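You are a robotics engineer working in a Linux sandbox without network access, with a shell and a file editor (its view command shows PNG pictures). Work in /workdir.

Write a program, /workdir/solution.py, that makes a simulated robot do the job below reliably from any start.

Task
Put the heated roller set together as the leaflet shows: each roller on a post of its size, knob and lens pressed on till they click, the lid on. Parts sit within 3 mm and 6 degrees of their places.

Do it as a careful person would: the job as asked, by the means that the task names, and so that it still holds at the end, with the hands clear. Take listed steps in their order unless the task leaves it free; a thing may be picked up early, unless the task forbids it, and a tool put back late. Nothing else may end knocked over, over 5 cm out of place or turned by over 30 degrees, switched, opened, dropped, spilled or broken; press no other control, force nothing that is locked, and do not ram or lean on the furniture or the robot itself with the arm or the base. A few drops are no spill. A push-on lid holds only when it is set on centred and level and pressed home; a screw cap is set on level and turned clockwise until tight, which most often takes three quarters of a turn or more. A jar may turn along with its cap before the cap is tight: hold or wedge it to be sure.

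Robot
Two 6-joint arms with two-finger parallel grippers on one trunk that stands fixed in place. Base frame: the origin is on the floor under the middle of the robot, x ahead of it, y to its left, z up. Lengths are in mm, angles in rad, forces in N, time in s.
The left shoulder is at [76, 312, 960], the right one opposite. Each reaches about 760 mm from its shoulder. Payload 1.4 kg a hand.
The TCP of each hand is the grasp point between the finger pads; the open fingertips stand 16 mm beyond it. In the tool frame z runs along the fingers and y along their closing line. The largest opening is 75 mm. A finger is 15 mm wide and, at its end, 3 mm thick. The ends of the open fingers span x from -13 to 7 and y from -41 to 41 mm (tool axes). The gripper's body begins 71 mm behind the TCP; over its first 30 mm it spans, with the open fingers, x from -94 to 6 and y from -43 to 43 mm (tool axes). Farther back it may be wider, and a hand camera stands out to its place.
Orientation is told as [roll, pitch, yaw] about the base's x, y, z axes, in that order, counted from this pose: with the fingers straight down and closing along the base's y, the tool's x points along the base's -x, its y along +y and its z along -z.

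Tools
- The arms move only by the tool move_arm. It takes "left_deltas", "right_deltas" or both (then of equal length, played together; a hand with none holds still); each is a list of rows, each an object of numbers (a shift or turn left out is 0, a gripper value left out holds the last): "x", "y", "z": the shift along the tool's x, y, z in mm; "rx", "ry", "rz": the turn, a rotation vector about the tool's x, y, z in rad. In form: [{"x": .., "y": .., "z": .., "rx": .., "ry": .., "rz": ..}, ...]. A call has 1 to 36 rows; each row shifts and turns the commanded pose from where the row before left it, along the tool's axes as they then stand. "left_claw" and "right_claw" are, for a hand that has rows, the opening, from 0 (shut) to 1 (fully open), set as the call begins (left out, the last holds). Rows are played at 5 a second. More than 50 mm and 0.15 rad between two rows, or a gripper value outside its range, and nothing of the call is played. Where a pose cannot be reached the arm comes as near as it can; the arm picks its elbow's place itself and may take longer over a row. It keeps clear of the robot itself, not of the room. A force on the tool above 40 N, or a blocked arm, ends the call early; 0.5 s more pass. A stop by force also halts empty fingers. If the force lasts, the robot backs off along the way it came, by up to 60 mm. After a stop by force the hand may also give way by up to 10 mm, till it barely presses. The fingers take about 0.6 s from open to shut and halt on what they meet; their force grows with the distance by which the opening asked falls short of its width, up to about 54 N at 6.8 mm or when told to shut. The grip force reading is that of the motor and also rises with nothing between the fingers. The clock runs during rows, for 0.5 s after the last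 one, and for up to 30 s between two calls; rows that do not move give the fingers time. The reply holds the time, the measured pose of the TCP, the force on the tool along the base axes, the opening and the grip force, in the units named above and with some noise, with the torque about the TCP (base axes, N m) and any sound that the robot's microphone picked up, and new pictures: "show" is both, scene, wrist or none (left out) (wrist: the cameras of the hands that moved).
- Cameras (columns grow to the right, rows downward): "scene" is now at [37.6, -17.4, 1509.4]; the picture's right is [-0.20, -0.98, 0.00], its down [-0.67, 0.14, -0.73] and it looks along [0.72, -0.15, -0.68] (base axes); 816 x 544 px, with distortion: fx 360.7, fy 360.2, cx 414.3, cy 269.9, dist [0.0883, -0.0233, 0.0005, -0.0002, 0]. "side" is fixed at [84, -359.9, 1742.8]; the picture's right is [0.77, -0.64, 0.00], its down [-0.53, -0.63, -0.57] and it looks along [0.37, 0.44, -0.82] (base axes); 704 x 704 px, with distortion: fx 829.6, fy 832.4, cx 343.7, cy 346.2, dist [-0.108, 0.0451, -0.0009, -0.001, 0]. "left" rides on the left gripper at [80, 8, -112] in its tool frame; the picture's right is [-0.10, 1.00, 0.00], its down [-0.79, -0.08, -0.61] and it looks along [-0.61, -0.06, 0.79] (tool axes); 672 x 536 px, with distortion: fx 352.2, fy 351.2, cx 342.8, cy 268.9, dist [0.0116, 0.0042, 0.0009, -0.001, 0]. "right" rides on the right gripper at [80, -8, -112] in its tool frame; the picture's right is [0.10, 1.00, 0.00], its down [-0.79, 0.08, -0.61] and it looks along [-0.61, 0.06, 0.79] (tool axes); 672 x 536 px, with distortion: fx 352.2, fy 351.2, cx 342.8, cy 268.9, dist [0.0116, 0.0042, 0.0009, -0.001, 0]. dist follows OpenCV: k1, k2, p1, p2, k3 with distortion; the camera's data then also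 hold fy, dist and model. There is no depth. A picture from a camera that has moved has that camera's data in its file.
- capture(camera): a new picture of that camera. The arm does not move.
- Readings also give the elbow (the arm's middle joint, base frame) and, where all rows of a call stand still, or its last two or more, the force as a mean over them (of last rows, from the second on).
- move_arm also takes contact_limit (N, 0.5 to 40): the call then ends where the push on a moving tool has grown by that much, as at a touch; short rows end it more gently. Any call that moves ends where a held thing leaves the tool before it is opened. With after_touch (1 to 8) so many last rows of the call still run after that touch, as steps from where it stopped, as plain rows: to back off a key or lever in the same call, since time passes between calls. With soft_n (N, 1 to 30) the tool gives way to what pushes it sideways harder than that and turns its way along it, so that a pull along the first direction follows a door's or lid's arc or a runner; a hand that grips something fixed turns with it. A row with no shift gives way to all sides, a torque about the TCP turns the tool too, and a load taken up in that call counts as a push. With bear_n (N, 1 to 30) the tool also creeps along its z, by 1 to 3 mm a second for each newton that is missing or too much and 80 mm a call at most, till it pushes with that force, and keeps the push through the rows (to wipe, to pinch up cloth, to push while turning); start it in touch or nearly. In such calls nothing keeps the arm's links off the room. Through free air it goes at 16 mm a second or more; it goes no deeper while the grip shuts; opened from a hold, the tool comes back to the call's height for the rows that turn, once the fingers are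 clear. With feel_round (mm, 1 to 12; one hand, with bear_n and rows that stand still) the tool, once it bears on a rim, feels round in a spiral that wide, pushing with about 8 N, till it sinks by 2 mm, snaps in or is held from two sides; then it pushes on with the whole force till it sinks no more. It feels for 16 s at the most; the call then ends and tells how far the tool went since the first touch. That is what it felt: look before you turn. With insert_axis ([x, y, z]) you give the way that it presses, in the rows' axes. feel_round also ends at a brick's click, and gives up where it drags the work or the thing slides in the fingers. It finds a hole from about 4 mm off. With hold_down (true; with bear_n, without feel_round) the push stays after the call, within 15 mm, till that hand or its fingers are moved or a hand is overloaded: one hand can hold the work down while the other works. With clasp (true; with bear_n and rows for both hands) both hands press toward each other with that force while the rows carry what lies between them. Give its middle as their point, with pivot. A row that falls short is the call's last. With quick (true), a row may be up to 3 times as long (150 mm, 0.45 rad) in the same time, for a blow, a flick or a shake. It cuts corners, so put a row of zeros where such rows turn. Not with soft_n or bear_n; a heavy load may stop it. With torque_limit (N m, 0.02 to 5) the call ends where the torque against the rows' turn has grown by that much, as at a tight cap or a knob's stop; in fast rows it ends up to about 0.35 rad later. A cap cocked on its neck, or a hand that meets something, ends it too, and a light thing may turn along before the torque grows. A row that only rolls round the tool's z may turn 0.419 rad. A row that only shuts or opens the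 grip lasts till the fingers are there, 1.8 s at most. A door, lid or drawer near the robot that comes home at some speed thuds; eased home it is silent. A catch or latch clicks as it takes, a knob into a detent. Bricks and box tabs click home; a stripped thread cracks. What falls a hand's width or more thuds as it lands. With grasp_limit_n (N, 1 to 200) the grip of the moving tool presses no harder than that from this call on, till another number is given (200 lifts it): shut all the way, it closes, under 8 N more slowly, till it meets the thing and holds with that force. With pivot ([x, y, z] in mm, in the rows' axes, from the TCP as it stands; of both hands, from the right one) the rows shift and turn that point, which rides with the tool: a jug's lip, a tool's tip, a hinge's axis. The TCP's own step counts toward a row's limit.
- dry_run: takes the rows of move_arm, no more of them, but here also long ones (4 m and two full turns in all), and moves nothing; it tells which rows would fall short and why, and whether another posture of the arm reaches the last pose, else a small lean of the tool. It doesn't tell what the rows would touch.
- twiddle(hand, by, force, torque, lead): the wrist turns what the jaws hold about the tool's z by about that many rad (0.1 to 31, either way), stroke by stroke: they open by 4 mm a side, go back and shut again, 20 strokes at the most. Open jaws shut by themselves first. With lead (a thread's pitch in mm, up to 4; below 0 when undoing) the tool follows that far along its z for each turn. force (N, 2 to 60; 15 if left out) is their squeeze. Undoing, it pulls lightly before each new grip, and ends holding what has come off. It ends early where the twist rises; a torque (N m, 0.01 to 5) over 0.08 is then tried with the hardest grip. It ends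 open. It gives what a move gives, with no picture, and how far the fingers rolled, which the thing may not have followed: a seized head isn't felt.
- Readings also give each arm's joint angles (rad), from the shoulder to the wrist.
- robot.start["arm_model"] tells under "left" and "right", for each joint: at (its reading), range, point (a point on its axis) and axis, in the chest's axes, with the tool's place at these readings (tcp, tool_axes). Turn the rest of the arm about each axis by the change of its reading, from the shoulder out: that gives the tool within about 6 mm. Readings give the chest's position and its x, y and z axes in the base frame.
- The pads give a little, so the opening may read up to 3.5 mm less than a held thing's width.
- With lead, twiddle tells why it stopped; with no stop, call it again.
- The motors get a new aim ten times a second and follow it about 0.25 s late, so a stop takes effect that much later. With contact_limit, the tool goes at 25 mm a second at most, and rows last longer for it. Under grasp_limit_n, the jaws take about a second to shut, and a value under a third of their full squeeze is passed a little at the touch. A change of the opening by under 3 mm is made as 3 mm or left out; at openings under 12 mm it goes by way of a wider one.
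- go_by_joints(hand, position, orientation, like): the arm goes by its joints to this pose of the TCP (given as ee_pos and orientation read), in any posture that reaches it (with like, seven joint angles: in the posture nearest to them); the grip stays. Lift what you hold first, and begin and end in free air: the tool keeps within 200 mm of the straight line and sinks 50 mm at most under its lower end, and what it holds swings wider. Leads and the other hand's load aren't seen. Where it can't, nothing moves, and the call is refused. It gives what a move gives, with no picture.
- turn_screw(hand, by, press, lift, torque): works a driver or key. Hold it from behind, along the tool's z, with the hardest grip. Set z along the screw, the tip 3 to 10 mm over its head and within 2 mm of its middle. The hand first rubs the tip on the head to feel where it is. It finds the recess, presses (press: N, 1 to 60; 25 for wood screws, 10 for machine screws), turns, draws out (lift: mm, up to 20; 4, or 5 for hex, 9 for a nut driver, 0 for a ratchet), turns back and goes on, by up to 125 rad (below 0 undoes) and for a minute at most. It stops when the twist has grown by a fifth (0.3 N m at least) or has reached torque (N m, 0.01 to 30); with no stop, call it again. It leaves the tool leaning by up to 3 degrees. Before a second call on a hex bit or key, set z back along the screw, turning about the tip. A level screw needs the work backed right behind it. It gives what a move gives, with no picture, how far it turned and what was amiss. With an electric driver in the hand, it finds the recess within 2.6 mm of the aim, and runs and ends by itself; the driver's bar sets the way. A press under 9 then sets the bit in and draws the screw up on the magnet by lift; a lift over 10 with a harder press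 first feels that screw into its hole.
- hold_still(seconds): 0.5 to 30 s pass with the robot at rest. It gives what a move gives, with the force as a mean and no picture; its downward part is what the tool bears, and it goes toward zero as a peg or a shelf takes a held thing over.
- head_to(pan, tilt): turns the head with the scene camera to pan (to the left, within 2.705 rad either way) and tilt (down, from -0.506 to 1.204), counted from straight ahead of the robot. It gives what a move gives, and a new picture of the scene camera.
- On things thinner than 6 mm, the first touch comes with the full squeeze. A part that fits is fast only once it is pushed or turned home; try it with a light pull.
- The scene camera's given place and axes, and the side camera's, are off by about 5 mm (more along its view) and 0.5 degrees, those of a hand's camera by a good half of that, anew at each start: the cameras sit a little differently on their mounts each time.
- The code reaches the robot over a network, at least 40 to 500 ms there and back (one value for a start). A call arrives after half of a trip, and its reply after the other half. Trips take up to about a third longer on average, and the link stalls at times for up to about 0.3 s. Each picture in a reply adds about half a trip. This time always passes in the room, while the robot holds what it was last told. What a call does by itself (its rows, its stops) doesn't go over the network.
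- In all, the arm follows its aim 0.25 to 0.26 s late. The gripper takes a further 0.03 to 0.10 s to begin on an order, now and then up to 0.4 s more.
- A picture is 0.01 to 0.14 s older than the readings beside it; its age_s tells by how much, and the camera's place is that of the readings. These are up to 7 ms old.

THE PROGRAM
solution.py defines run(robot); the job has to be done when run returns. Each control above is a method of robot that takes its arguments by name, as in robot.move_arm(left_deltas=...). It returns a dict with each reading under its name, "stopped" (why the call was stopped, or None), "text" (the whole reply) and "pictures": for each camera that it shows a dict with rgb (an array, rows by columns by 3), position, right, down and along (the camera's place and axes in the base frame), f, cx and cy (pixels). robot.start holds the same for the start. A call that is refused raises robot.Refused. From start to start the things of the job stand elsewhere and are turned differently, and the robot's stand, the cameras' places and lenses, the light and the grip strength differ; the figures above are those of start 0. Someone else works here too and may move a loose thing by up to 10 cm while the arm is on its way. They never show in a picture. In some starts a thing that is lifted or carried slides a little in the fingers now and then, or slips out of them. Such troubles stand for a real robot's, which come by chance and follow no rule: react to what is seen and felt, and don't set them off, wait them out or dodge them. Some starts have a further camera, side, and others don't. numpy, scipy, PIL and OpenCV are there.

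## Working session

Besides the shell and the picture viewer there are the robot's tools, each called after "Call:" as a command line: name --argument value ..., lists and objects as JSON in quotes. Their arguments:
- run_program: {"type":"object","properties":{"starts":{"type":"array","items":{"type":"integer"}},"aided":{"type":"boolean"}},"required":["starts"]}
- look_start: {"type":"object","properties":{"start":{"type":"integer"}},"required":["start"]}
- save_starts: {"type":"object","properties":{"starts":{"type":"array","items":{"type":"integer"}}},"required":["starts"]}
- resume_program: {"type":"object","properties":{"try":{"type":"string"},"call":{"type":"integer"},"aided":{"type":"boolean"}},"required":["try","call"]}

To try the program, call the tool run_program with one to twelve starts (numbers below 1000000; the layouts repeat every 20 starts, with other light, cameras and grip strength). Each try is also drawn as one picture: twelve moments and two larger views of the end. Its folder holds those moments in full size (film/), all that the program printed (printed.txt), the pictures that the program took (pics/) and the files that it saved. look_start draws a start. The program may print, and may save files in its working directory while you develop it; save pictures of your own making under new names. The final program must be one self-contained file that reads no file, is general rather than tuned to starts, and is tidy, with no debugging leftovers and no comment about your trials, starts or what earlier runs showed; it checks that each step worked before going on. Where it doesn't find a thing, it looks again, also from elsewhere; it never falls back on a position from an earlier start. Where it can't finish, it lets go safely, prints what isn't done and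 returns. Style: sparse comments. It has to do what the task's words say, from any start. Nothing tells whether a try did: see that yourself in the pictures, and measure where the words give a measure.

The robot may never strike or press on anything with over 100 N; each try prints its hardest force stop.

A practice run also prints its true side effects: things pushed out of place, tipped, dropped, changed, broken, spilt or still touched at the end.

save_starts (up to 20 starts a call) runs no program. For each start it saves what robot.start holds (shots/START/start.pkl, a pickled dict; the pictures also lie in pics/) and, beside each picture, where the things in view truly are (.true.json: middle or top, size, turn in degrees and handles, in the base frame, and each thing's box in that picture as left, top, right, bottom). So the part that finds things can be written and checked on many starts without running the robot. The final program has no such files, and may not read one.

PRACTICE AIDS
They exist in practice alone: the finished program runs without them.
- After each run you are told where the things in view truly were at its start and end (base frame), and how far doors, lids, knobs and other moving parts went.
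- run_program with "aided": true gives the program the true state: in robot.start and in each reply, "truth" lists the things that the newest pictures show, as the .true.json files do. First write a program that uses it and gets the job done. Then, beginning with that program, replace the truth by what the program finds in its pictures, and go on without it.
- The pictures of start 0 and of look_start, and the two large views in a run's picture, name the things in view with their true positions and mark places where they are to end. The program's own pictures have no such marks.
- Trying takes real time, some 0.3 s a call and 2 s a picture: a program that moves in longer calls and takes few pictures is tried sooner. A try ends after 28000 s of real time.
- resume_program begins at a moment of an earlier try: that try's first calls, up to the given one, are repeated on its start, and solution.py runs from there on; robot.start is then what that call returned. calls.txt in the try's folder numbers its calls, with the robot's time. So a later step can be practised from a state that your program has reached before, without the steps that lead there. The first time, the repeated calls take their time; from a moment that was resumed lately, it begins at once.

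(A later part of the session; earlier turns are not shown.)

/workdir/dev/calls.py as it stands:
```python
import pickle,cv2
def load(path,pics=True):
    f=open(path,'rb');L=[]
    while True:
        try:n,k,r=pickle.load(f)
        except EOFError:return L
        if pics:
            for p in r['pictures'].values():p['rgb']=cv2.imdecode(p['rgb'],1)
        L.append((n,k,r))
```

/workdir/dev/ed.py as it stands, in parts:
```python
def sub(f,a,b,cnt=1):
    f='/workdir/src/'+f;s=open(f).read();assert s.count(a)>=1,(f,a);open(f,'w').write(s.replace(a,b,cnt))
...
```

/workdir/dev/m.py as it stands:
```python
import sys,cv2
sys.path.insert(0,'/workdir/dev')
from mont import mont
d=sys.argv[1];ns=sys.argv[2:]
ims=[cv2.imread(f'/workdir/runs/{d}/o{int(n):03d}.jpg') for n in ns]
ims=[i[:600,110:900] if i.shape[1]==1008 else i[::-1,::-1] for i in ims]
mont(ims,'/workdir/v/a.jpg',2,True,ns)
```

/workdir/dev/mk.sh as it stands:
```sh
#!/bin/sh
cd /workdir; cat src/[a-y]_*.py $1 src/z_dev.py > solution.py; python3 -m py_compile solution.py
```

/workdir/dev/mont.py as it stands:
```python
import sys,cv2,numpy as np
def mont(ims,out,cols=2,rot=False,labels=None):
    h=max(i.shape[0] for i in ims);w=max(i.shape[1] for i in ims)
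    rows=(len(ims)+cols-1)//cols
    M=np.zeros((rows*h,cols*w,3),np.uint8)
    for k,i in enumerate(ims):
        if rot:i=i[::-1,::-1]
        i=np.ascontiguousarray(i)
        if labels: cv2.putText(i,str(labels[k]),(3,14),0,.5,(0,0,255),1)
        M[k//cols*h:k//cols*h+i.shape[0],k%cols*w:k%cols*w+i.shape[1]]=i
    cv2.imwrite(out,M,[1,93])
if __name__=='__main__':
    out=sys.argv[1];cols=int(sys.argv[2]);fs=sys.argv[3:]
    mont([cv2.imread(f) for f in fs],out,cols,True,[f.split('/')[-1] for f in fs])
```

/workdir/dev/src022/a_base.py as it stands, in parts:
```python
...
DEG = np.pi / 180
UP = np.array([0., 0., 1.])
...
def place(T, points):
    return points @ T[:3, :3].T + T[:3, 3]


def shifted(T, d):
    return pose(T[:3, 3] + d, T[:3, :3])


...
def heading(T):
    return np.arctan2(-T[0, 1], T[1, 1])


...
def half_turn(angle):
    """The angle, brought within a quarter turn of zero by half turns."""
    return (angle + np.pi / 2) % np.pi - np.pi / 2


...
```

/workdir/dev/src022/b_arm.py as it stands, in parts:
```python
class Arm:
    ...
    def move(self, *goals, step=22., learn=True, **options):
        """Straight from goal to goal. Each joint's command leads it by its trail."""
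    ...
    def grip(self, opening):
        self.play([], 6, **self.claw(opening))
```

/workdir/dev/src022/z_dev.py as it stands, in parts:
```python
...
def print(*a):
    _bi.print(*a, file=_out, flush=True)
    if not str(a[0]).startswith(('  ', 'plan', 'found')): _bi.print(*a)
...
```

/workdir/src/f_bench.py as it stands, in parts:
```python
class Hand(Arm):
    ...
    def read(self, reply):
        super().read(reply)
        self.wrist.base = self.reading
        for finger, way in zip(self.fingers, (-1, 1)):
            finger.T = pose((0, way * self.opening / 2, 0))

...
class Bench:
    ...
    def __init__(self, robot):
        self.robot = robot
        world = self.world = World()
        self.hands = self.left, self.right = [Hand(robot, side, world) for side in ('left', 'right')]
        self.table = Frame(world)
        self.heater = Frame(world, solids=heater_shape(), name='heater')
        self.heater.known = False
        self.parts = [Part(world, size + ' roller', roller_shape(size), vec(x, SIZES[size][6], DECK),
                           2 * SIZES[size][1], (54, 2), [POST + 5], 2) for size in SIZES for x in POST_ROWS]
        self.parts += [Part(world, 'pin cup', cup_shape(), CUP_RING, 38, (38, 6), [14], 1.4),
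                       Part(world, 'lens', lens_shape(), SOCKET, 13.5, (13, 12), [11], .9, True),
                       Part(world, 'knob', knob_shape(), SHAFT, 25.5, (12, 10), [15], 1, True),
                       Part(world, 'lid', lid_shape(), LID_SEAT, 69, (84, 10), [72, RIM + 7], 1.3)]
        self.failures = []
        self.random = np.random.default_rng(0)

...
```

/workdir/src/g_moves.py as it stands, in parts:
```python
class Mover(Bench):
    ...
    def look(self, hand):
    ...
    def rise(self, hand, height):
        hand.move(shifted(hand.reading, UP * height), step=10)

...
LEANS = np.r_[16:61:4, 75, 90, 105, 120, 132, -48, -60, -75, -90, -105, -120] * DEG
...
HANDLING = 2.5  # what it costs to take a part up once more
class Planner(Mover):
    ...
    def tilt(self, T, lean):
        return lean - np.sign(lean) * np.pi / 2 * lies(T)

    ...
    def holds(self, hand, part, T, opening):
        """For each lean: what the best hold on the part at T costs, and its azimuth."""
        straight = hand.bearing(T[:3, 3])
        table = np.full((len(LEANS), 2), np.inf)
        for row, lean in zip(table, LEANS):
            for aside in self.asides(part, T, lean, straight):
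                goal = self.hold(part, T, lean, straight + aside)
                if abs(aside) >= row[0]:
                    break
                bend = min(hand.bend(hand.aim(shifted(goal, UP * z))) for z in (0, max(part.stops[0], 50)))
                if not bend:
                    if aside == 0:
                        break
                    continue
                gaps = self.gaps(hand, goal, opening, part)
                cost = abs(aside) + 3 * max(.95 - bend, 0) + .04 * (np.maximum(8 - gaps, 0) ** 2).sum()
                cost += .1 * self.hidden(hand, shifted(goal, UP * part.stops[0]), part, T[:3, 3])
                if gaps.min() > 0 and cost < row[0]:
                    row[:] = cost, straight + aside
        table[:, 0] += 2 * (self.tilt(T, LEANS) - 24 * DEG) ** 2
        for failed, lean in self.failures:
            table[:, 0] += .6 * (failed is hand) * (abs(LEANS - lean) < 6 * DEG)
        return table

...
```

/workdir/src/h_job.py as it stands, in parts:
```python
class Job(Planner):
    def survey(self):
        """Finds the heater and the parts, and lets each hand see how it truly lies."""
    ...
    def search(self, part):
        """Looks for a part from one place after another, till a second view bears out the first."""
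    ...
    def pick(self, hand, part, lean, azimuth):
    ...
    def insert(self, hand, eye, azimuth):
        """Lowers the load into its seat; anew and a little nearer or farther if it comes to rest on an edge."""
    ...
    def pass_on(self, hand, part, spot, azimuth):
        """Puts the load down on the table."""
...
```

Call:
run_program --starts '[1,4,6,11]' --aided true

```text
start 1: the program ran to its end; ended at 2754 s after 1437 calls; force stops 1, the hardest at 40 N; side effects: none; picture: runs/026_start1/film.png
truly, at the start (base frame, mm): large roller middle [503.0, 257.0, 779.0], turned 180.0 degrees; large roller middle [503.0, 187.0, 779.0], turned 180.0 degrees; medium roller middle [503.0, 119.0, 779.0], turned 180.0 degrees; medium roller middle [503.0, 55.0, 779.0], turned 180.0 degrees; small roller middle [503.0, -45.0, 779.0], turned 180.0 degrees; small roller middle [503.0, -103.0, 779.0], turned 180.0 degrees; pin cup middle [503.0, -197.0, 774.0], turned 180.0 degrees; roller lid middle [661.0, -110.0, 793.0], turned -90.0 degrees; heat knob middle [553.0, -140.0, 757.0], turned 180.0 degrees; lamp lens middle [563.0, -200.0, 758.0], turned 180.0 degrees; green work board middle [575.0, 25.0, 744.0], turned -90.0 degrees; roller heater middle [638.0, 160.0, 791.0], turned -90.0 degrees
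truly, at the end (base frame, mm): large roller middle [627.0, 227.0, 815.0], turned -177.0 degrees; large roller middle [687.0, 226.0, 815.0], turned -171.0 degrees; medium roller middle [627.0, 177.0, 815.0], turned -159.0 degrees; medium roller middle [687.0, 177.0, 815.0], turned -151.0 degrees; small roller middle [686.0, 133.0, 815.0], turned -135.0 degrees; small roller middle [627.0, 133.0, 815.0], turned -142.0 degrees; pin cup middle [656.0, 90.0, 810.0], turned -108.0 degrees; roller lid middle [507.0, -71.0, 793.0], turned -130.0 degrees; heat knob middle [501.0, 235.0, 757.0], turned 67.0 degrees; lamp lens middle [578.0, 233.0, 794.0], turned -31.0 degrees
DROP large roller 27 132 17
Trying again: the large roller has slipped out.
DROP large roller 70 86 22
Trying again: the large roller has slipped out.
DROP medium roller 42 76 21
Trying again: the medium roller has slipped out.
DROP medium roller 23 160 18
Trying again: the medium roller has slipped out.
DROP small roller 46 191 18
Trying again: the small roller has slipped out.
DROP small roller 67 69 22
Trying again: the small roller has slipped out.
DROP pin cup 46 263 22
Trying again: the pin cup has slipped out.
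DROP lens 67 36 20
Trying again: the lens has slipped out.
Trying again: the lens has not clicked.
Trying again: the lens has not clicked.
Trying again: the lens is not in the grip.
Trying again: the lens has not clicked.
Trying again: the lens has not clicked.
GAVE UP the lens has not clicked
DROP knob 53 99 16
Trying again: the knob has slipped out.
Trying again: the knob does not go in.
Trying again: the knob does not go in.
Trying again: the knob does not go in.
Trying again: the knob does not go in.
Trying again: the knob does not go in.
GAVE UP the knob does not go in
DROP lid 31 25 7
Trying again: the lid has slipped out.
Trying again: the lid is not where it was.
Trying again: the lid has slipped out.
Trying again: the lid has slipped out.
Trying again: the lid has slipped out.
Trying again: the fingers do not get round the lid.
GAVE UP the lid does not go in
Not done: lens, knob, lid.
calls 1437 clock 2754.4 real 3235 cpu 547

start 4: the program ran to its end; ended at 1538 s after 588 calls; force stops 0; side effects: none; picture: runs/026_start4/film.png
truly, at the start (base frame, mm): large roller middle [503.0, 257.0, 779.0], turned 180.0 degrees; large roller middle [503.0, 187.0, 779.0], turned 180.0 degrees; medium roller middle [503.0, 119.0, 779.0], turned 180.0 degrees; medium roller middle [503.0, 55.0, 779.0], turned 180.0 degrees; small roller middle [503.0, -45.0, 779.0], turned 180.0 degrees; small roller middle [503.0, -103.0, 779.0], turned 180.0 degrees; pin cup middle [503.0, -197.0, 774.0], turned 180.0 degrees; roller lid middle [661.0, -110.0, 793.0], turned -90.0 degrees; heat knob middle [553.0, -140.0, 757.0], turned 180.0 degrees; lamp lens middle [563.0, -200.0, 758.0], turned 180.0 degrees; hair towel middle [576.0, 576.0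, 763.0], its own corners [[556.0, 567.0, 745.0], [682.0, 479.0, 748.0], [667.0, 660.0, 745.0], [465.0, 712.0, 745.0]], 33% lying open
truly, at the end (base frame, mm): large roller middle [625.0, 227.0, 815.0], turned 177.0 degrees; large roller middle [685.0, 227.0, 815.0], turned -162.0 degrees; medium roller middle [625.0, 178.0, 815.0], turned 100.0 degrees; medium roller middle [685.0, 177.0, 815.0], turned -178.0 degrees; small roller middle [685.0, 134.0, 815.0], turned 5.0 degrees; small roller middle [625.0, 133.0, 815.0], turned -132.0 degrees; pin cup middle [656.0, 90.0, 810.0], turned -107.0 degrees; roller lid middle [655.0, 159.0, 829.0], turned -90.0 degrees; heat knob middle [574.0, 100.0, 793.0], turned -145.0 degrees; lamp lens middle [574.0, 235.0, 794.0], turned -20.0 degrees; hair towel middle [576.0, 576.0, 763.0], its own corners [[556.0, 567.0, 745.0], [682.0, 479.0, 748.0], [667.0, 660.0, 745.0], [465.0, 712.0, 745.0]], 33% lying open
DROP large roller 20 158 33
Trying again: the large roller has slipped out.
DROP large roller 21 311 27
Trying again: the large roller has slipped out.
DROP medium roller 44 305 34
Trying again: the medium roller has slipped out.
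DROP medium roller 51 350 12
Trying again: the medium roller has slipped out.
DROP small roller 25 247 28
Trying again: the small roller has slipped out.
DROP small roller 36 88 22
Trying again: the small roller has slipped out.
DROP pin cup 43 301 30
Trying again: the pin cup has slipped out.
DROP lens 66 327 14
Trying again: the lens has slipped out.
DROP knob 60 101 10
Trying again: the knob has slipped out.
DROP lid 68 143 5
Trying again: the lid has slipped out.
The roller set is put together.
calls 588 clock 1537.8 real 1541 cpu 347

start 6: the program ran to its end; ended at 2277 s after 862 calls; force stops 1, the hardest at 40 N; side effects: none; picture: runs/026_start6/film.png
truly, at the start (base frame, mm): large roller middle [503.0, 257.0, 779.0], turned 180.0 degrees; large roller middle [503.0, 187.0, 779.0], turned 180.0 degrees; medium roller middle [503.0, 119.0, 779.0], turned 180.0 degrees; medium roller middle [503.0, 55.0, 779.0], turned 180.0 degrees; small roller middle [503.0, -45.0, 779.0], turned 180.0 degrees; small roller middle [503.0, -103.0, 779.0], turned 180.0 degrees; pin cup middle [503.0, -197.0, 774.0], turned 180.0 degrees; roller lid middle [661.0, -110.0, 793.0], turned -90.0 degrees; heat knob middle [553.0, -140.0, 757.0], turned 180.0 degrees; lamp lens middle [563.0, -200.0, 758.0], turned 180.0 degrees; hair towel middle [576.0, 576.0, 763.0], its own corners [[556.0, 567.0, 745.0], [682.0, 479.0, 748.0], [667.0, 660.0, 745.0], [465.0, 712.0, 745.0]], 33% lying open
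truly, at the end (base frame, mm): large roller middle [626.0, 229.0, 815.0], turned 177.0 degrees; large roller middle [686.0, 228.0, 815.0], turned -165.0 degrees; medium roller middle [686.0, 179.0, 815.0], turned -154.0 degrees; medium roller middle [626.0, 179.0, 815.0], turned 101.0 degrees; small roller middle [626.0, 134.0, 815.0], turned -146.0 degrees; small roller middle [686.0, 135.0, 815.0], turned 7.0 degrees; pin cup middle [656.0, 91.0, 810.0], turned -110.0 degrees; roller lid middle [655.0, 160.0, 829.0], turned -90.0 degrees; heat knob middle [513.0, -216.0, 761.0], turned 12.0 degrees; lamp lens middle [575.0, 236.0, 794.0], turned 85.0 degrees; hair towel middle [576.0, 576.0, 763.0], its own corners [[556.0, 567.0, 745.0], [682.0, 479.0, 748.0], [667.0, 660.0, 745.0], [465.0, 712.0, 745.0]], 33% lying open
DROP large roller 20 158 33
Trying again: the large roller has slipped out.
DROP large roller 21 311 27
Trying again: the large roller has slipped out.
DROP medium roller 44 305 34
Trying again: the medium roller has slipped out.
DROP medium roller 51 350 12
Trying again: the medium roller has slipped out.
DROP small roller 25 247 28
Trying again: the small roller has slipped out.
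DROP small roller 36 88 22
Trying again: the small roller has slipped out.
DROP pin cup 43 301 30
Trying again: the pin cup has slipped out.
DROP lens 66 327 14
Trying again: the lens has slipped out.
Trying again: the lens is not in the grip.
DROP knob 60 101 10
Trying again: the knob has slipped out.
Trying again: the knob is not where it was.
Trying again: the knob does not go in.
Trying again: the right arm was held up.
Trying again: the knob does not go in.
Trying again: the knob is not in the grip.
GAVE UP no hand can take the knob to its place
DROP lid 68 143 5
Trying again: the lid has slipped out.
Not done: knob.
calls 862 clock 2277.3 real 2458 cpu 497

start 11: the program ran to its end; ended at 1407 s after 516 calls; force stops 0; side effects: none; picture: runs/026_start11/film.png
truly, at the start (base frame, mm): large roller middle [503.0, 257.0, 779.0], turned 180.0 degrees; large roller middle [503.0, 187.0, 779.0], turned 180.0 degrees; medium roller middle [503.0, 119.0, 779.0], turned 180.0 degrees; medium roller middle [503.0, 55.0, 779.0], turned 180.0 degrees; small roller middle [503.0, -45.0, 779.0], turned 180.0 degrees; small roller middle [503.0, -103.0, 779.0], turned 180.0 degrees; pin cup middle [503.0, -197.0, 774.0], turned 180.0 degrees; roller lid middle [661.0, -110.0, 793.0], turned -90.0 degrees; heat knob middle [553.0, -140.0, 757.0], turned 180.0 degrees; lamp lens middle [563.0, -200.0, 758.0], turned 180.0 degrees; green work board middle [575.0, 25.0, 744.0], turned -90.0 degrees; roller heater middle [638.0, 160.0, 791.0], turned -90.0 degrees
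truly, at the end (base frame, mm): large roller middle [624.0, 227.0, 815.0], turned 177.0 degrees; large roller middle [684.0, 227.0, 815.0], turned -171.0 degrees; medium roller middle [685.0, 178.0, 815.0], turned -161.0 degrees; medium roller middle [625.0, 178.0, 815.0], turned -153.0 degrees; small roller middle [684.0, 133.0, 815.0], turned -146.0 degrees; small roller middle [625.0, 134.0, 815.0], turned 28.0 degrees; pin cup middle [654.0, 90.0, 810.0], turned 10.0 degrees; roller lid middle [654.0, 160.0, 829.0], turned -90.0 degrees; heat knob middle [573.0, 100.0, 793.0], turned -157.0 degrees; lamp lens middle [533.0, -160.0, 755.0], turned -7.0 degrees
DROP large roller 31 243 14
Trying again: the large roller has slipped out.
DROP large roller 44 232 14
Trying again: the large roller has slipped out.
DROP medium roller 30 274 24
Trying again: the medium roller has slipped out.
DROP medium roller 32 259 11
Trying again: the medium roller has slipped out.
DROP small roller 67 172 16
Trying again: the small roller has slipped out.
DROP small roller 45 270 24
Trying again: the small roller has slipped out.
DROP pin cup 59 179 13
Trying again: the pin cup has slipped out.
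Trying again: the pin cup is not where it was.
DROP lens 70 29 32
Trying again: the lens has slipped out.
Trying again: no hand can take the lens to its place.
Trying again: no hand can take the lens to its place.
Trying again: no hand can take the lens to its place.
Trying again: no hand can take the lens to its place.
Trying again: no hand can take the lens to its place.
GAVE UP no hand can take the lens to its place
DROP knob 22 59 15
Trying again: the knob has slipped out.
DROP lid 31 93 4
Trying again: the lid has slipped out.
Not done: lens.
calls 516 clock 1407.3 real 1429 cpu 411
```

```bash
cd /workdir; awk '/DROP lid/,0' runs/026_start1/log.txt | grep -v "      try" | cut -c1-170 | head -75
```

```text
DROP lid 31 25 7
  landed [([657.0, -114.0, 793.0], 0, -90.0)]
Trying again: the lid has slipped out.
    look #1190 r [-23.9  21.5  -6.   -1.4  -7.3  -2.5] [  1.    1.4 -11. ] lar:1/1.0 lar:3/1.0 med:7/0.7 med:17/0.9 sma:4/1.0 sma:33/0.9 pin:19/1.0
    look #1193 l [-1.  23.5 -4.8 -2.7 -1.7 -0.7] [ 0.6 -0.6 -0.3] sma:29/1.0 sma:46/0.9 pin:30/0.9 lid:196/0.9
plan lid right 9.1 [ 60.    2.3 -14. ] (array([552.5, -47. , 751.5]), -14)
    look #1196 r [-21.2  30.8 -11.1  -4.6  -6.4  -0.6] [ -2.5   0.1 -11.7] sma:3/0.7 pin:17/0.8 lid:229/0.7
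    look #1198 r [-22.4  32.  -14.4  -4.2  -6.7   0. ] [ -1.8   2.7 -13.2] lid:264/0.9
    align [-2.8  4.3  1.1] 0.8
    look #1200 r [-24.   30.8 -14.5  -3.9  -6.9   0.2] [ -1.9   2.7 -12.9] lid:267/0.8
    align [ 0.7 -1.   4.7] 0.4
    grasp miss [0.1 0.  0.8]
    opening 69.5
    look #1204 r [-24.1  31.6 -14.   -3.9  -6.9  -0. ] [ -2.3   2.8 -12.9] lid:257/0.9
    look #1206 r [-12.5  30.  -15.3  -5.8  -5.    2. ] [-3.   2.6 -9.8] sma:9/1.0 pin:20/0.8 lid:257/0.9 | err [ 0.6 -1.1 -3.5] tilt 3/3.1
    down [-2.5 -0.5 -3.4] [ 0.6 -0.2] [-0.2 -0.3  2.6]
    look #1212 r [-14.6  29.7 -18.7  -5.4  -4.7   1.9] [ -4.9   3.5 -12.3] sma:3/0.7 pin:17/0.8 lid:258/0.9
plan lid left 3.9 [ 48.  -14.5   2.4] False
    look #1215 l [-8.7 25.2 -0.7 -3.1 -1.7 -0.2] [ 0.2 -0.8 -1.5] pin:16/0.9 lid:291/0.0
Trying again: the lid is not where it was.
    look #1217 l [-1.8 20.1 -6.6 -1.9 -2.  -1. ] [ 0.  -2.1 -2.2] hea:16/0.8 lar:14/0.6 lar:54/0.9 med:39/0.9 med:55/0.8 sma:42/0.9 sma:53/0.9 pin:21/0.9 len:10/0.2 kno:1
    look #1220 r [-23.4  21.2  -2.1  -1.5  -7.7  -3.5] [ -2.9   0.5 -10.8] hea:17/0.8 lar:2/1.0 lar:17/0.9 med:38/0.9 sma:26/1.0 len:12/0.2 kno:9/0.9
    look #1222 r [-30.6   8.9  -2.    2.3  -7.   -4.1] [ -1.4   2.8 -10.7] pin:2/1.0 kno:22/1.0 lid:240/0.9
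plan lid left 5.2 [ 60.  -14.1   2.4] False
    look #1225 l [-8.  30.5  5.2 -3.  -2.   0.5] [0.9 1.9 1.9] lid:245/0.9
    look #1227 l [-8.3 31.6  4.3 -3.3 -2.1  0.6] [1.1 3.4 1.2] lid:271/0.9
    align [-3.4  1.  -6.8] -0.3
    look #1232 l [-6.  30.1  4.1 -3.3 -1.9  0.5] [3.2 1.8 0.9] lid:271/0.8
    align [-2.3 -0.2 -4.1] -0.3
    grasp miss [-0.3  0.1  0.3]
    opening 69.5
    look #1236 l [-6.7 29.9  3.4 -3.4 -1.9  0.5] [2.1 1.4 0.1] lid:256/0.8
   #1237 STOPPED stopped in row 8 (left hand): the held thing left the tool; the commanded pose is now the measured one
Trying again: the lid has slipped out.
    look #1240 r [-23.4  20.5  -1.1  -1.9  -7.7  -3.5] [-3.3  0.2 -9.4] hea:17/0.8 lar:36/0.9 med:28/1.0 sma:21/0.9 len:11/0.2 kno:22/0.9
    look #1242 r [-31.2   5.2  -2.    2.5  -6.9  -4.1] [ -2.7   0.7 -10.5] pin:8/0.8 kno:22/1.0 lid:218/0.9
plan lid left 6.4 [ 60.  -14.8   2.4] False
    look #1245 l [-6.8 30.5  4.8 -3.2 -1.9  0.4] [0.6 1.6 1.7] lid:251/0.8
    look #1247 l [-6.  30.7  4.6 -3.3 -2.   0.6] [2.2 2.1 1.6] lid:268/0.8
    align [ 2.7 -1.3  3.1] 0.2
    look #1249 l [-6.4 30.6  4.4 -3.4 -2.   0.6] [2.  2.2 1.4] lid:268/0.8
    align [-1.7  1.  -1.5] -0.0
    grasp miss [-0.1  0.  -3.4]
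    opening 69.5
    look #1253 l [-7.5 30.6  3.4 -3.4 -2.   0.6] [1.  2.2 0.4] lid:246/0.9
   #1254 STOPPED stopped in row 9 (left hand): the held thing left the tool; the commanded pose is now the measured one
Trying again: the lid has slipped out.
    look #1257 r [-21.5  20.1  -1.2  -1.7  -8.   -3.4] [-1.8  0.7 -9.5] hea:17/0.7 lar:25/0.9 med:17/1.0 sma:6/1.0 pin:11/0.5 len:11/0.1 kno:22/1.0
    look #1259 r [-26.8  23.3  -5.6  -1.7  -7.4  -3.4] [ -5.7   3.4 -12.5] hea:17/0.8 lar:15/1.0 med:14/1.0 sma:4/1.0 len:11/0.3 kno:11/1.0 lid:288/0.9
plan lid left 7.5 [ 60.  -15.8   2.4] False
    look #1262 l [-6.9 30.4  3.9 -3.1 -1.8  0.4] [0.1 1.2 0.8] lid:244/0.9
    look #1264 l [-7.8 31.3  3.5 -3.3 -2.   0.6] [0.2 2.5 0.4] lid:268/0.8
    align [1.4 0.2 1.4] -0.0
    grasp miss [-0.8  0.1 -0.6]
    opening 69.5
    look #1267 l [-7.9 31.6  2.9 -3.3 -2.1  0.6] [ 0.3  3.  -0. ] lid:253/0.9
   #1268 STOPPED stopped in row 8 (left hand): the held thing left the tool; the commanded pose is now the measured one
Trying again: the lid has slipped out.
    look #1271 r [-22.6  19.9  -1.   -1.5  -7.6  -3.5] [-2.4 -0.6 -8.9] hea:17/0.8 lar:34/1.0 med:30/1.0 sma:20/0.9 len:12/0.2 kno:14/1.0
    look #1273 r [-32.5   5.3  -2.2   2.3  -6.9  -4.1] [-4.1 -0.1 -9.8] pin:5/0.8 kno:22/1.0 lid:224/0.9
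plan lid left 8.5 [ 60.  -15.5   2.4] False
    look #1276 l [-6.4 30.1  4.2 -3.2 -1.9  0.4] [0.3 1.4 0.8] lid:249/0.9
    look #1278 l [-6.8 30.   4.4 -3.3 -2.   0.6] [1.  1.7 0.8] lid:267/0.8
    align [ 2.6 -1.2  6.8] -0.4
    look #1282 l [-5.7 30.3  3.8 -3.5 -1.9  0.7] [1.9 2.2 0.3] lid:272/0.9
    align [-2.5  1.8 -6.3] -0.2
    look #1285 l [-5.2 27.7  2.6 -3.3 -1.8  0.7] [ 2.8 -0.4 -1. ] lid:268/0.8
    align [-0.3 -2.2  2.7] -0.2
    grasp miss [ 4.3 -2.8 12.8]
Trying again: the fingers do not get round the lid.
    look #1292 l [-1.2 19.4 -6.4 -1.8 -2.3 -1.1] [-0.2 -1.8 -3.3] hea:16/0.7 lar:13/0.8 lar:48/0.9 med:38/0.9 med:52/0.8 sma:42/0.9 sma:52/0.9 pin:19/0.8 len:11/0.1 kno:2
    look #1295 r [-21.6  21.1  -1.7  -1.6  -7.6  -3.3] [-1.8  0.5 -9.2] hea:17/0.8 lar:17/0.9 med:24/0.9 sma:12/1.0 len:12/0.2 kno:11/1.0
    look #1297 r [-31.    8.4  -2.3   2.2  -7.   -4. ] [-2.4  1.8 -9.5] pin:2/1.0 kno:22/1.0 lid:245/0.9
plan lid right 9.4 [ 40.  -14.8 -14. ] (array([552.5, -47. , 751.9]), -14)
    look #1299 r [ -7.5  33.  -13.6  -5.8  -5.   -0.7] [ -4.1   1.8 -15.1] sma:4/1.0 pin:23/0.9 lid:266/0.9
```

```bash
cd /workdir; cat dev/q.py | head -30; python3 - <<'EOF'
import sys;sys.path.insert(0,'dev')
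from calls import load
L=load('runs/026_start1/calls.pkl',False)
for n in (1236,1237,1253,1254,1267,1268):
    _,k,r=L[n];print(n,r['left_ee_pos'],r['left_orientation'],r['left_opening'],r['left_force'],len(k.get('left_deltas',[])),[(t['name'][-4:],t['centre'],t['tilt'],t['yaw']) for t in r.get('truth',[]) if 'lid' in t['name']])
print([{a:round(b,2) for a,b in d.items()} for d in L[1237][1]['left_deltas'][:10]])
EOF
grep -n "look" runs/026_start1/log.txt | awk 'NR%25==1' | cut -c1-90
```

```text
import sys,numpy as np
sys.path.insert(0,'/workdir/dev')
from calls import load
np.set_printoptions(precision=1,suppress=True,linewidth=200)
L=load(f'/workdir/runs/{sys.argv[1]}/calls.pkl',False);s=sys.argv[2];name=sys.argv[5] if len(sys.argv)>5 else 'xx'
for i in range(int(sys.argv[3]),int(sys.argv[4])+1):
    n,k,r=L[i];q=np.array(r[s+'_joint angles'])[[0,1,3,4,5,6]];q0=np.array(L[i-1][2][s+'_joint angles'])[[0,1,3,4,5,6]]
    t=[(x['centre'],x['tilt'],x['foot_top_z']) for x in r.get('truth',[]) if any(w in x['name'] for w in name.split(','))]
    print(i,r['clock'],len(k.get(s+'_deltas',[])),'P' if r['pictures'] else ' ',np.array(r[s+'_ee_pos']),((q-q0)*1000).round().astype(int),r[s+'_opening'],np.array(r.get(s+'_mean force',[0])),r.get('heard',''),'STOP' if r['stopped'] else '',t)
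1236 [582.6, -120.6, 838.8] [-0.044, -1.021, -0.255] 69.5 [-2.0, 1.1, 2.8] 1 [(' lid', [588.0, -123.0, 793.0], 0, -107.0)]
1237 [590.2, -109.9, 952.5] [-0.053, -1.033, -0.232] 0.0 [0.6, -0.7, -0.9] 22 [(' lid', [593.0, -118.0, 793.0], 0, -107.0)]
1253 [586.2, -117.4, 835.0] [-0.066, -1.007, -0.248] 69.5 [-0.1, -0.3, 2.4] 1 [(' lid', [593.0, -118.0, 793.0], 0, -107.0)]
1254 [593.5, -76.4, 942.2] [-0.049, -0.99, -0.22] 0.0 [1.6, -1.7, -1.0] 22 [(' lid', [593.0, -119.0, 793.0], 0, -108.0)]
1267 [585.1, -118.7, 836.3] [-0.08, -1.012, -0.251] 69.5 [-1.2, 2.6, 3.2] 1 [(' lid', [593.0, -119.0, 793.0], 0, -108.0)]
1268 [585.6, -116.8, 941.5] [-0.07, -0.995, -0.259] 0.0 [-0.5, 0.1, 0.3] 22 [(' lid', [586.0, -116.0, 793.0], 0, -108.0)]
[{'x': np.float64(-27.51), 'y': np.float64(-1.03), 'z': np.float64(-13.68), 'rx': np.float64(0.01), 'ry': np.float64(-0.02), 'rz': np.float64(-0.01)}, {'x': np.float64(-27.78), 'y': np.float64(-1.36), 'z': np.float64(-13.08), 'rx': np.float64(0.01), 'ry': np.float64(-0.02), 'rz': np.float64(-0.01)}, {'x': np.float64(-16.77), 'y': np.float64(0.2), 'z': np.float64(-10.23), 'rx': np.float64(0.0), 'ry': np.float64(-0.0), 'rz': np.float64(-0.0)}, {'x': np.float64(-16.72), 'y': np.float64(0.23), 'z': np.float64(-10.27), 'rx': np.float64(0.0), 'ry': np.float64(-0.0), 'rz': np.float64(-0.0)}, {'x': np.float64(-16.65), 'y': np.float64(0.27), 'z': np.float64(-10.31), 'rx': np.float64(0.0), 'ry': np.float64(-0.0), 'rz': np.float64(-0.0)}, {'x': np.float64(-16.55), 'y': np.float64(0.31), 'z': np.float64(-10.35), 'rx': np.float64(0.0), 'ry': np.float64(-0.0), 'rz': np.float64(-0.0)}, {'x': np.float64(15.23), 'y': np.float64(0.68), 'z': np.float64(7.33), 'rx': np.float64(-0.01), 'ry': np.float64(0.05), 'rz': np.float64(0.02)}, {'x': np.float64(-25.44), 'y': np.float64(17.22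), 'z': np.float64(-15.64), 'rx': np.float64(0.02), 'ry': np.float64(-0.05), 'rz': np.float64(-0.03)}, {'x': np.float64(-0.34), 'y': np.float64(21.89), 'z': np.float64(-1.47), 'rx': np.float64(-0.02), 'ry': np.float64(-0.0), 'rz': np.float64(-0.01)}, {'x': np.float64(-0.57), 'y': np.float64(21.94), 'z': np.float64(-1.06), 'rx': np.float64(-0.02), 'ry': np.float64(-0.0), 'rz': np.float64(-0.01)}]
2:    look #6 r [-14.5   9.1  -8.7  -3.3  -6.4  -1.2] [ 1.5  0.2 -0.3] hea:103/0.7 lar:46/
66:    look #84 l [-6.1 10.   0.9 -1.8 -1.5  1.2] [0.6 2.4 0.9] med:83/1.0 med:93/0.9 sma:
134:    look #168 r [-18.4  11.5  -4.9  -0.6  -7.2  -2.1] [ 1.4 -0.9  0.1] hea:31/0.4 lar:
206:    look #262 l [-0.6 22.2  0.2 -2.1 -1.1  1.1] [3.7 4.7 2. ] pin:80/1.0 len:34/0.9 kn
283:    look #346 r [-29.4  16.5  -1.6  -1.5  -7.2  -3.1] [ -1.1  -0.  -11.3] hea:4/0.8 la
349:    look #440 l [-4.6 18.4 -3.5 -2.1 -1.5 -0.7] [-0.8 -3.2 -0.8] hea:34/0.9 lar:7/1.0 
431:    look #538 l [-4.4 19.3 -4.6 -1.8 -1.9 -0.9] [-0.8  0.2 -1.8] hea:17/0.7 lar:34/0.9
505:    look #640 l [-5.1 17.3 -4.9 -2.1 -2.1 -0.4] [-1.9 -2.4 -2.6] hea:12/1.0 lar:7/0.9 
565:    look #752 l [-4.9 17.9 -5.3 -2.3 -2.1 -0.4] [-2.4 -1.9 -2.7] hea:13/1.0 lar:3/1.0 
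625:    look #862 l [-3.4 17.7 -4.9 -1.7 -2.2 -0.5] [-1.3 -2.1 -2.2] hea:5/1.0 kno:39/0.9 
686:    look #998 l [-2.5 17.9 -3.4 -1.9 -2.3 -0.3] [-1.2 -2.  -0.1] hea:12/0.8 len:1/1.0 
748:    look #1123 l [-0.8 24.6 -4.7 -2.6 -1.4 -0.3] [ 0.8  0.9 -0.8] lar:25/0.9 lar:34/0.
809:    look #1220 r [-23.4  21.2  -2.1  -1.5  -7.7  -3.5] [ -2.9   0.5 -10.8] hea:17/0.8 
865:    look #1297 r [-31.    8.4  -2.3   2.2  -7.   -4. ] [-2.4  1.8 -9.5] pin:2/1.0 kno:
925:    look #1395 r [-27.6  11.8  -7.5   0.1  -7.8  -5.3] [ -4.3  -1.3 -20. ] hea:17/0.6 
```

```bash
cd /workdir; for d in runs/014_* runs/025_* runs/022_* runs/026_*; do echo -n "${d#runs/} "; awk '/^plan lid/{gsub(/[\[\]]/," ");printf "| %s %d:",substr($3,1,1),$5; on=1} on&&/tilt/{n=split($NF,a,"/");printf " %s",a[1]} on&&/left the tool/{printf " SLIP"}' $d/log.txt | cut -c1-200; echo; done | grep -v "^$"; python3 dev/m.py 026_start1 1204 1236
```

```text
014_start20 | r 52: 3| l 48: 2 1 0 0 0
014_start21 | r 52: 3| l 48: 2 1 1| l 56: 2 1 0 1 1
014_start22 | r 48: 3| l 44: 1 2 1 1 0 2 1 0 0 0
014_start23 | r 48: 2| l 44: 3 4 5| l 52: 2 1 0 1 0
014_start24 | r 44: 2| l 44: 2 1 1 0 1 0
014_start25 
014_start26 | r 44: 3| l 48: 3 0 0 0 0 0
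014_start27 | r 44: 1| l 44: 2 2 1 1 2 1 1 1
014_start28 | r 48: 2| l 48: 1 0 0 0 0 0
014_start29 | r 48: 2| l 44: 2 1 1 0 1 1 1 1 1 1
014_start30 | r 48: 1| l 44: 2 2 2 1 0
014_start31 | r 48: 2| l 44: 1 0 1 0 1 1
025_start14 | r 48: 1| l 48: 1 1 1 1 0 0 0 0 0
025_start2 | r 48: 2| l 48: 1 1 0 0 1 0
025_start5 | r 48: 1| l 48: 2 0 1 1 1 0 1 1 1
025_start9 
022_start0 | r 52:
022_start13 | r 48:| r 56: 2| l 52: 1 0 0 0 0 0 0 0 0
022_start3 | r 48:| r 56: 2| l 52: 2 2 0 0 1
022_start8 | r 48:| r 56: 2| l 60:| l 60: SLIP| l 52: 2 1 1 0 0 2 1 1 0
026_start1 | r 52:| r 60: 3| l 48:| l 60: SLIP| l 60: SLIP| l 60: SLIP| l 60:| r 40: 1| l 48: 1 0 0 0 0 0 1 1 0 1 1 1 1 1 1 1 1 0 1 2 1 0 1 1 2
026_start11 | r 52:| r 44: 2| l 48: 1 2 0 0 0
026_start4 | r 48:| r 40: 3| l 48: 1 2 0 1 1 1 0 1
026_start6 | r 44:| r 52: 4| l 48: 1 0 0 0
```

View /workdir/v/a.jpg

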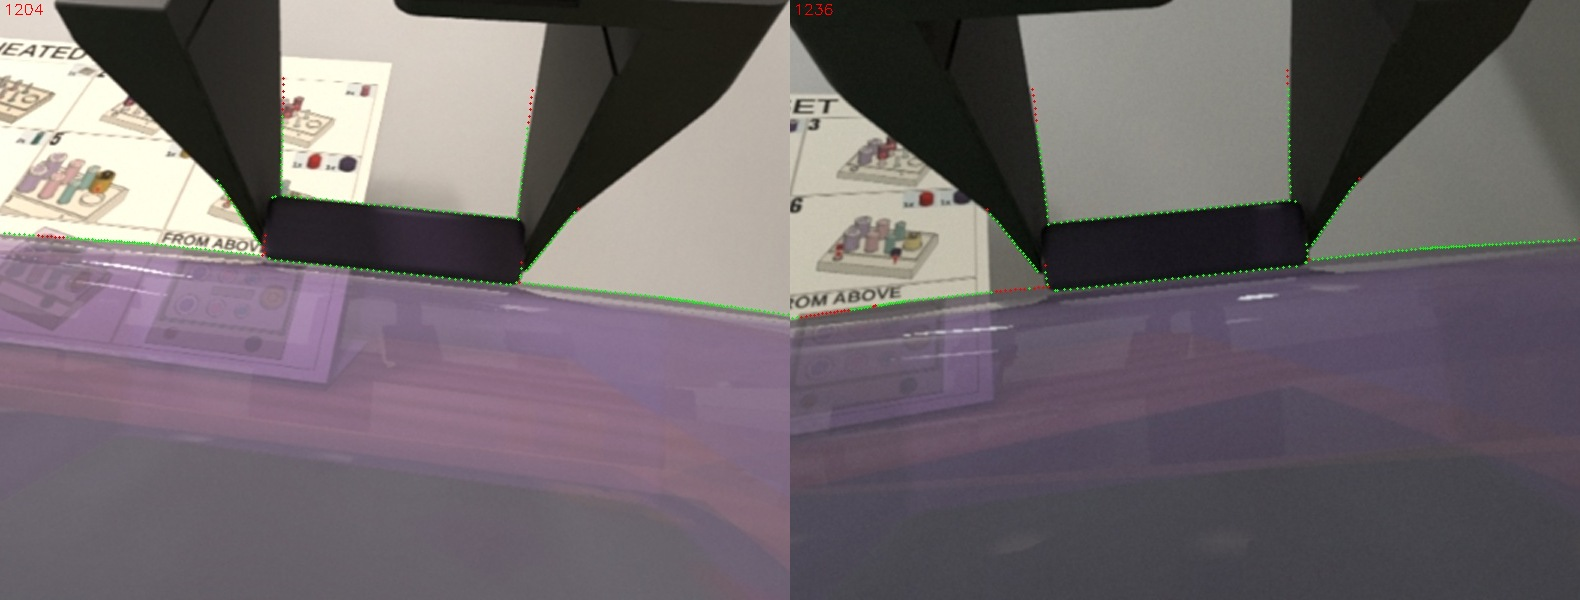

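```bash
cd /workdir; cat > /tmp/x.py <<'EOF'


def run(robot):
    job = Job(robot); job.survey(); lid = job.parts[9]; hand = job.right; job.way = hand, 0
    def tr(tag):
        r = robot.last
        print(tag, r['right_opening'], r['right_grasp_force'], np.array(r['right_ee_pos']), [(t['centre'], t['tilt']) for t in r.get('truth', []) if 'lid' in t['name']])
    for lean, dz in ((60, 0), (60, 3), (52, 0), (52, 3), (44, 3)):
        try:
            lid.grip = (84 + dz, 10)
            if not lid.known: job.search(lid)
            T = lid.pose; az = half_turn(heading(T))
            job.pick(hand, lid, LEANS[np.argmin(abs(LEANS - lean * DEG))], az); tr(f'L{lean} {dz} gripped')
            print('in tool', place(lid.T, UP * 84))
            for k in range(2):
                job.rise(hand, 8); job.look(hand); tr('  up'.strip())
            for k in range(2):
                hand.move(shifted(hand.reading, UP * 60), hand.reading, step=22 + 15 * k); job.look(hand); tr('shaken')
            job.pass_on(hand, lid, T, az)
        except Trouble as t:
            tr(str(t)); hand.grip(75); job.rise(hand, 40)
EOF
dev/mk.sh /tmp/x.py
```

```text
(no output)
```

Call:
run_program --starts '[8]' --aided true

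```text
start 8: the program ran to its end; ended at 236 s after 124 calls; force stops 0; side effects: none; picture: runs/027_start8/film.png
truly, at the start (base frame, mm): large roller middle [503.0, 257.0, 779.0], turned 180.0 degrees; large roller middle [503.0, 187.0, 779.0], turned 180.0 degrees; medium roller middle [503.0, 119.0, 779.0], turned 180.0 degrees; medium roller middle [503.0, 55.0, 779.0], turned 180.0 degrees; small roller middle [503.0, -45.0, 779.0], turned 180.0 degrees; small roller middle [503.0, -103.0, 779.0], turned 180.0 degrees; pin cup middle [503.0, -197.0, 774.0], turned 180.0 degrees; roller lid middle [661.0, -110.0, 793.0], turned -90.0 degrees; heat knob middle [553.0, -140.0, 757.0], turned 180.0 degrees; lamp lens middle [563.0, -200.0, 758.0], turned 180.0 degrees; hair towel middle [576.0, 576.0, 763.0], its own corners [[556.0, 567.0, 745.0], [682.0, 479.0, 748.0], [667.0, 660.0, 745.0], [465.0, 712.0, 745.0]], 33% lying open
truly, at the end (base frame, mm): large roller middle [503.0, 257.0, 779.0], turned 180.0 degrees; large roller middle [503.0, 187.0, 779.0], turned 180.0 degrees; medium roller middle [503.0, 119.0, 779.0], turned 180.0 degrees; medium roller middle [503.0, 55.0, 779.0], turned 180.0 degrees; small roller middle [503.0, -45.0, 779.0], turned 180.0 degrees; small roller middle [503.0, -103.0, 779.0], turned 180.0 degrees; pin cup middle [503.0, -197.0, 774.0], turned 180.0 degrees; roller lid middle [653.0, -119.0, 793.0], turned -91.0 degrees; heat knob middle [553.0, -140.0, 757.0], turned 180.0 degrees; lamp lens middle [561.0, -200.0, 758.0], turned 180.0 degrees; green work board middle [575.0, 25.0, 744.0], turned -90.0 degrees; roller heater middle [638.0, 160.0, 791.0], turned -90.0 degrees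; roller leaflet middle [910.0, 126.0, 873.0], turned -103.0 degrees; hair towel middle [576.0, 576.0, 763.0], its own corners [[556.0, 567.0, 745.0], [682.0, 479.0, 748.0], [667.0, 660.0, 745.0], [465.0, 712.0, 745.0]], 33% lying open
L60 0 gripped 69.6 53.9 [ 653.3 -108.2  847.8] [([661.0, -111.0, 793.0], 0)]
in tool [ 2.3 -0.   9.4]
up 69.6 53.9 [ 653.3 -107.9  850.6] [([661.0, -111.0, 793.0], 0)]
up 69.6 53.8 [ 651.3 -108.8  851.9] [([658.0, -112.0, 794.0], 1)]
shaken 69.4 53.4 [ 648.7 -110.6  852.5] [([652.0, -114.0, 793.0], 0)]
shaken 69.4 53.2 [ 645. -112.  852.] [([648.0, -116.0, 793.0], 0)]
L60 3 gripped 69.6 54.2 [ 649.6 -104.8  847.1] [([661.0, -110.0, 793.0], 0)]
in tool [-0.1 -0.1 12.1]
up 69.6 53.6 [ 649.1 -105.6  850.9] [([660.0, -111.0, 794.0], 1)]
up 69.6 54.0 [ 646.8 -106.3  852.8] [([656.0, -112.0, 796.0], 2)]
the lid has slipped out 0.0 37.5 [ 646.5 -106.8  897.5] [([649.0, -114.0, 793.0], 0)]
L52 0 gripped 69.6 53.9 [ 640.5 -107.4  848.8] [([649.0, -113.0, 793.0], 0)]
in tool [ 2.3 -0.1 12. ]
up 69.6 53.5 [ 639.7 -108.   852.5] [([647.0, -114.0, 794.0], 0)]
up 69.6 53.9 [ 636.3 -109.6  854.2] [([642.0, -115.0, 795.0], 2)]
shaken 69.6 53.5 [ 633.6 -111.3  851.7] [([639.0, -116.0, 796.0], 2)]
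shaken 69.6 54.3 [ 633.7 -111.4  850.5] [([639.0, -117.0, 795.0], 2)]
L52 3 gripped 69.1 53.4 [ 638.5 -112.4  848.7] [([648.0, -115.0, 793.0], 0)]
in tool [ 0.6 -0.2 14.5]
up 69.1 54.0 [ 638.5 -113.4  852.4] [([647.0, -116.0, 794.0], 0)]
up 69.1 53.8 [ 635.9 -114.9  854.2] [([644.0, -118.0, 795.0], 1)]
shaken 69.1 54.2 [ 633.1 -115.9  851.8] [([641.0, -119.0, 796.0], 2)]
shaken 69.1 54.3 [ 633.2 -117.6  850.6] [([641.0, -121.0, 795.0], 1)]
L44 3 gripped 69.4 53.7 [ 643.4 -115.2  848.8] [([650.0, -118.0, 793.0], 0)]
in tool [ 1.9  0.1 12.3]
up 69.4 54.1 [ 641.8 -115.9  852.4] [([647.0, -119.0, 794.0], 1)]
up 69.4 54.5 [ 635.9 -117.8  855. ] [([640.0, -121.0, 796.0], 2)]
shaken 69.4 53.0 [ 634.5 -118.6  852.5] [([638.0, -122.0, 797.0], 3)]
shaken 69.1 52.2 [ 635.7 -118.7  852.5] [([640.0, -122.0, 796.0], 2)]
calls 124 clock 236.3 real 255 cpu 41
```

```bash
cd /workdir; python3 - <<'EOF'
exec(open('dev/ed.py').read())
sub('f_bench.py',"69, (84, 10)","69, (83, 10)")
sub('g_moves.py','''        table[:, 0] += 2 * (self.tilt(T, LEANS) - 24 * DEG) ** 2
''','''        table[:, 0] += 2 * (self.tilt(T, LEANS) - 24 * DEG) ** 2
        if not part.round:  # fingers that lie too flat get no firm hold on the lid's handle
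            table[LEANS > 54 * DEG, 0] += 3 * HANDLING
''')
EOF
cat dev/p1.py; cd dev; python3 p1.py 2>&1 | tail -30 | cut -c1-200
```

```text
from off import *
dev_look=lambda *a:None
J=Job(Fake(pickle.load(open('/workdir/shots/0/start.pkl','rb'))));W=J.world
for h in J.hands:h.drift()
W.put(J.table,None,pose(UP*748),0);W.put(J.heater,J.table,pose((638,160,0)),0)
for p,xy in zip(J.parts,[(503,257),(503,187),(503,119),(503,55),(503,-45),(503,-103),(503,-197),(563,-200),(553,-140),(661,-110)]):W.put(p,J.table,pose((*xy,0)),0)
J.footprints=np.vstack([place(t.pose,t.solids[0].corners) for t in J.obstacles()])[:,:2]
print(J.left.pivots[1],J.left.home[:3,3])
for p in J.parts:
    for k in range(3):
        t=time.time();l,a,b,h,spot=J.plan(p);print('   t',round(time.time()-t,1))
        if spot is None:break
        W.put(p,J.table,inv(J.table.pose)@spot,0)
    if p is J.parts[-1]:
        for a in (10,0,-10):print(J.vantage(J.right,vec(654,160,799),380,27*DEG,a*DEG))
    W.put(p,J.heater,pose(p.seat),0)
for p in J.parts[:-1]:
    J.parts[-1].known=False
    print(p.name,[(h.side[0],T[:3,3].round().tolist(),round(J.hidden(h,T,p,p.at))) for h,T in list(J.lookouts(p,p.at))[:3]])
   t 13.1
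plan lens left 4.4 [ 20.  -35.1  -8.8] False
   t 3.8
plan knob right 4.5 [48.  19.7 39.6] False
   t 5.6
plan lid right 8.2 [ 48.    0.  -18.2] (array([539.3, -82.1, 748. ]), -18)
   t 6.8
plan lid left 3.8 [ 48.  -18.2  -0. ] False
   t 2.0
[[ -0.5  -0.8   0.4 511.6]
 [ -0.6   0.7   0.4   6.7]
 [ -0.6  -0.   -0.8 925.6]
 [  0.    0.    0.    1. ]]
[[ -0.6  -0.6   0.4 487.1]
 [ -0.5   0.8   0.4  33.8]
 [ -0.6  -0.   -0.8 925.6]
 [  0.    0.    0.    1. ]]
[[ -0.7  -0.5   0.5 467.8]
 [ -0.4   0.9   0.3  64.7]
 [ -0.6   0.   -0.8 925.6]
 [  0.    0.    0.    1. ]]
large roller [('l', [585.0, 234.0, 901.0], 24), ('l', [370.0, 130.0, 1010.0], 27), ('r', [370.0, -130.0, 1010.0], 27)]
large roller [('l', [542.0, 233.0, 916.0], 0), ('l', [548.0, 198.0, 916.0], 0), ('l', [552.0, 267.0, 916.0], 0)]
medium roller [('l', [586.0, 192.0, 901.0], 17), ('l', [370.0, 130.0, 1010.0], 23), ('r', [370.0, -130.0, 1010.0], 21)]
medium roller [('l', [543.0, 190.0, 916.0], 0), ('l', [518.0, 149.0, 945.0], 0), ('l', [544.0, 232.0, 930.0], 0)]
small roller [('l', [587.0, 154.0, 901.0], 7), ('l', [370.0, 130.0, 1010.0], 17), ('r', [370.0, -130.0, 1010.0], 11)]
small roller [('l', [531.0, 156.0, 930.0], 0), ('l', [488.0, 109.0, 973.0], 0), ('l', [528.0, 213.0, 959.0], 0)]
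pin cup [('r', [487.0, -16.0, 969.0], 0), ('l', [559.0, 118.0, 901.0], 1), ('l', [370.0, 130.0, 1010.0], 0)]
lens [('l', [491.0, 240.0, 916.0], 0), ('l', [497.0, 205.0, 916.0], 0), ('l', [501.0, 274.0, 916.0], 0)]
knob [('l', [495.0, 125.0, 916.0], 0), ('l', [492.0, 90.0, 916.0], 0), ('l', [513.0, 156.0, 916.0], 0)]
```

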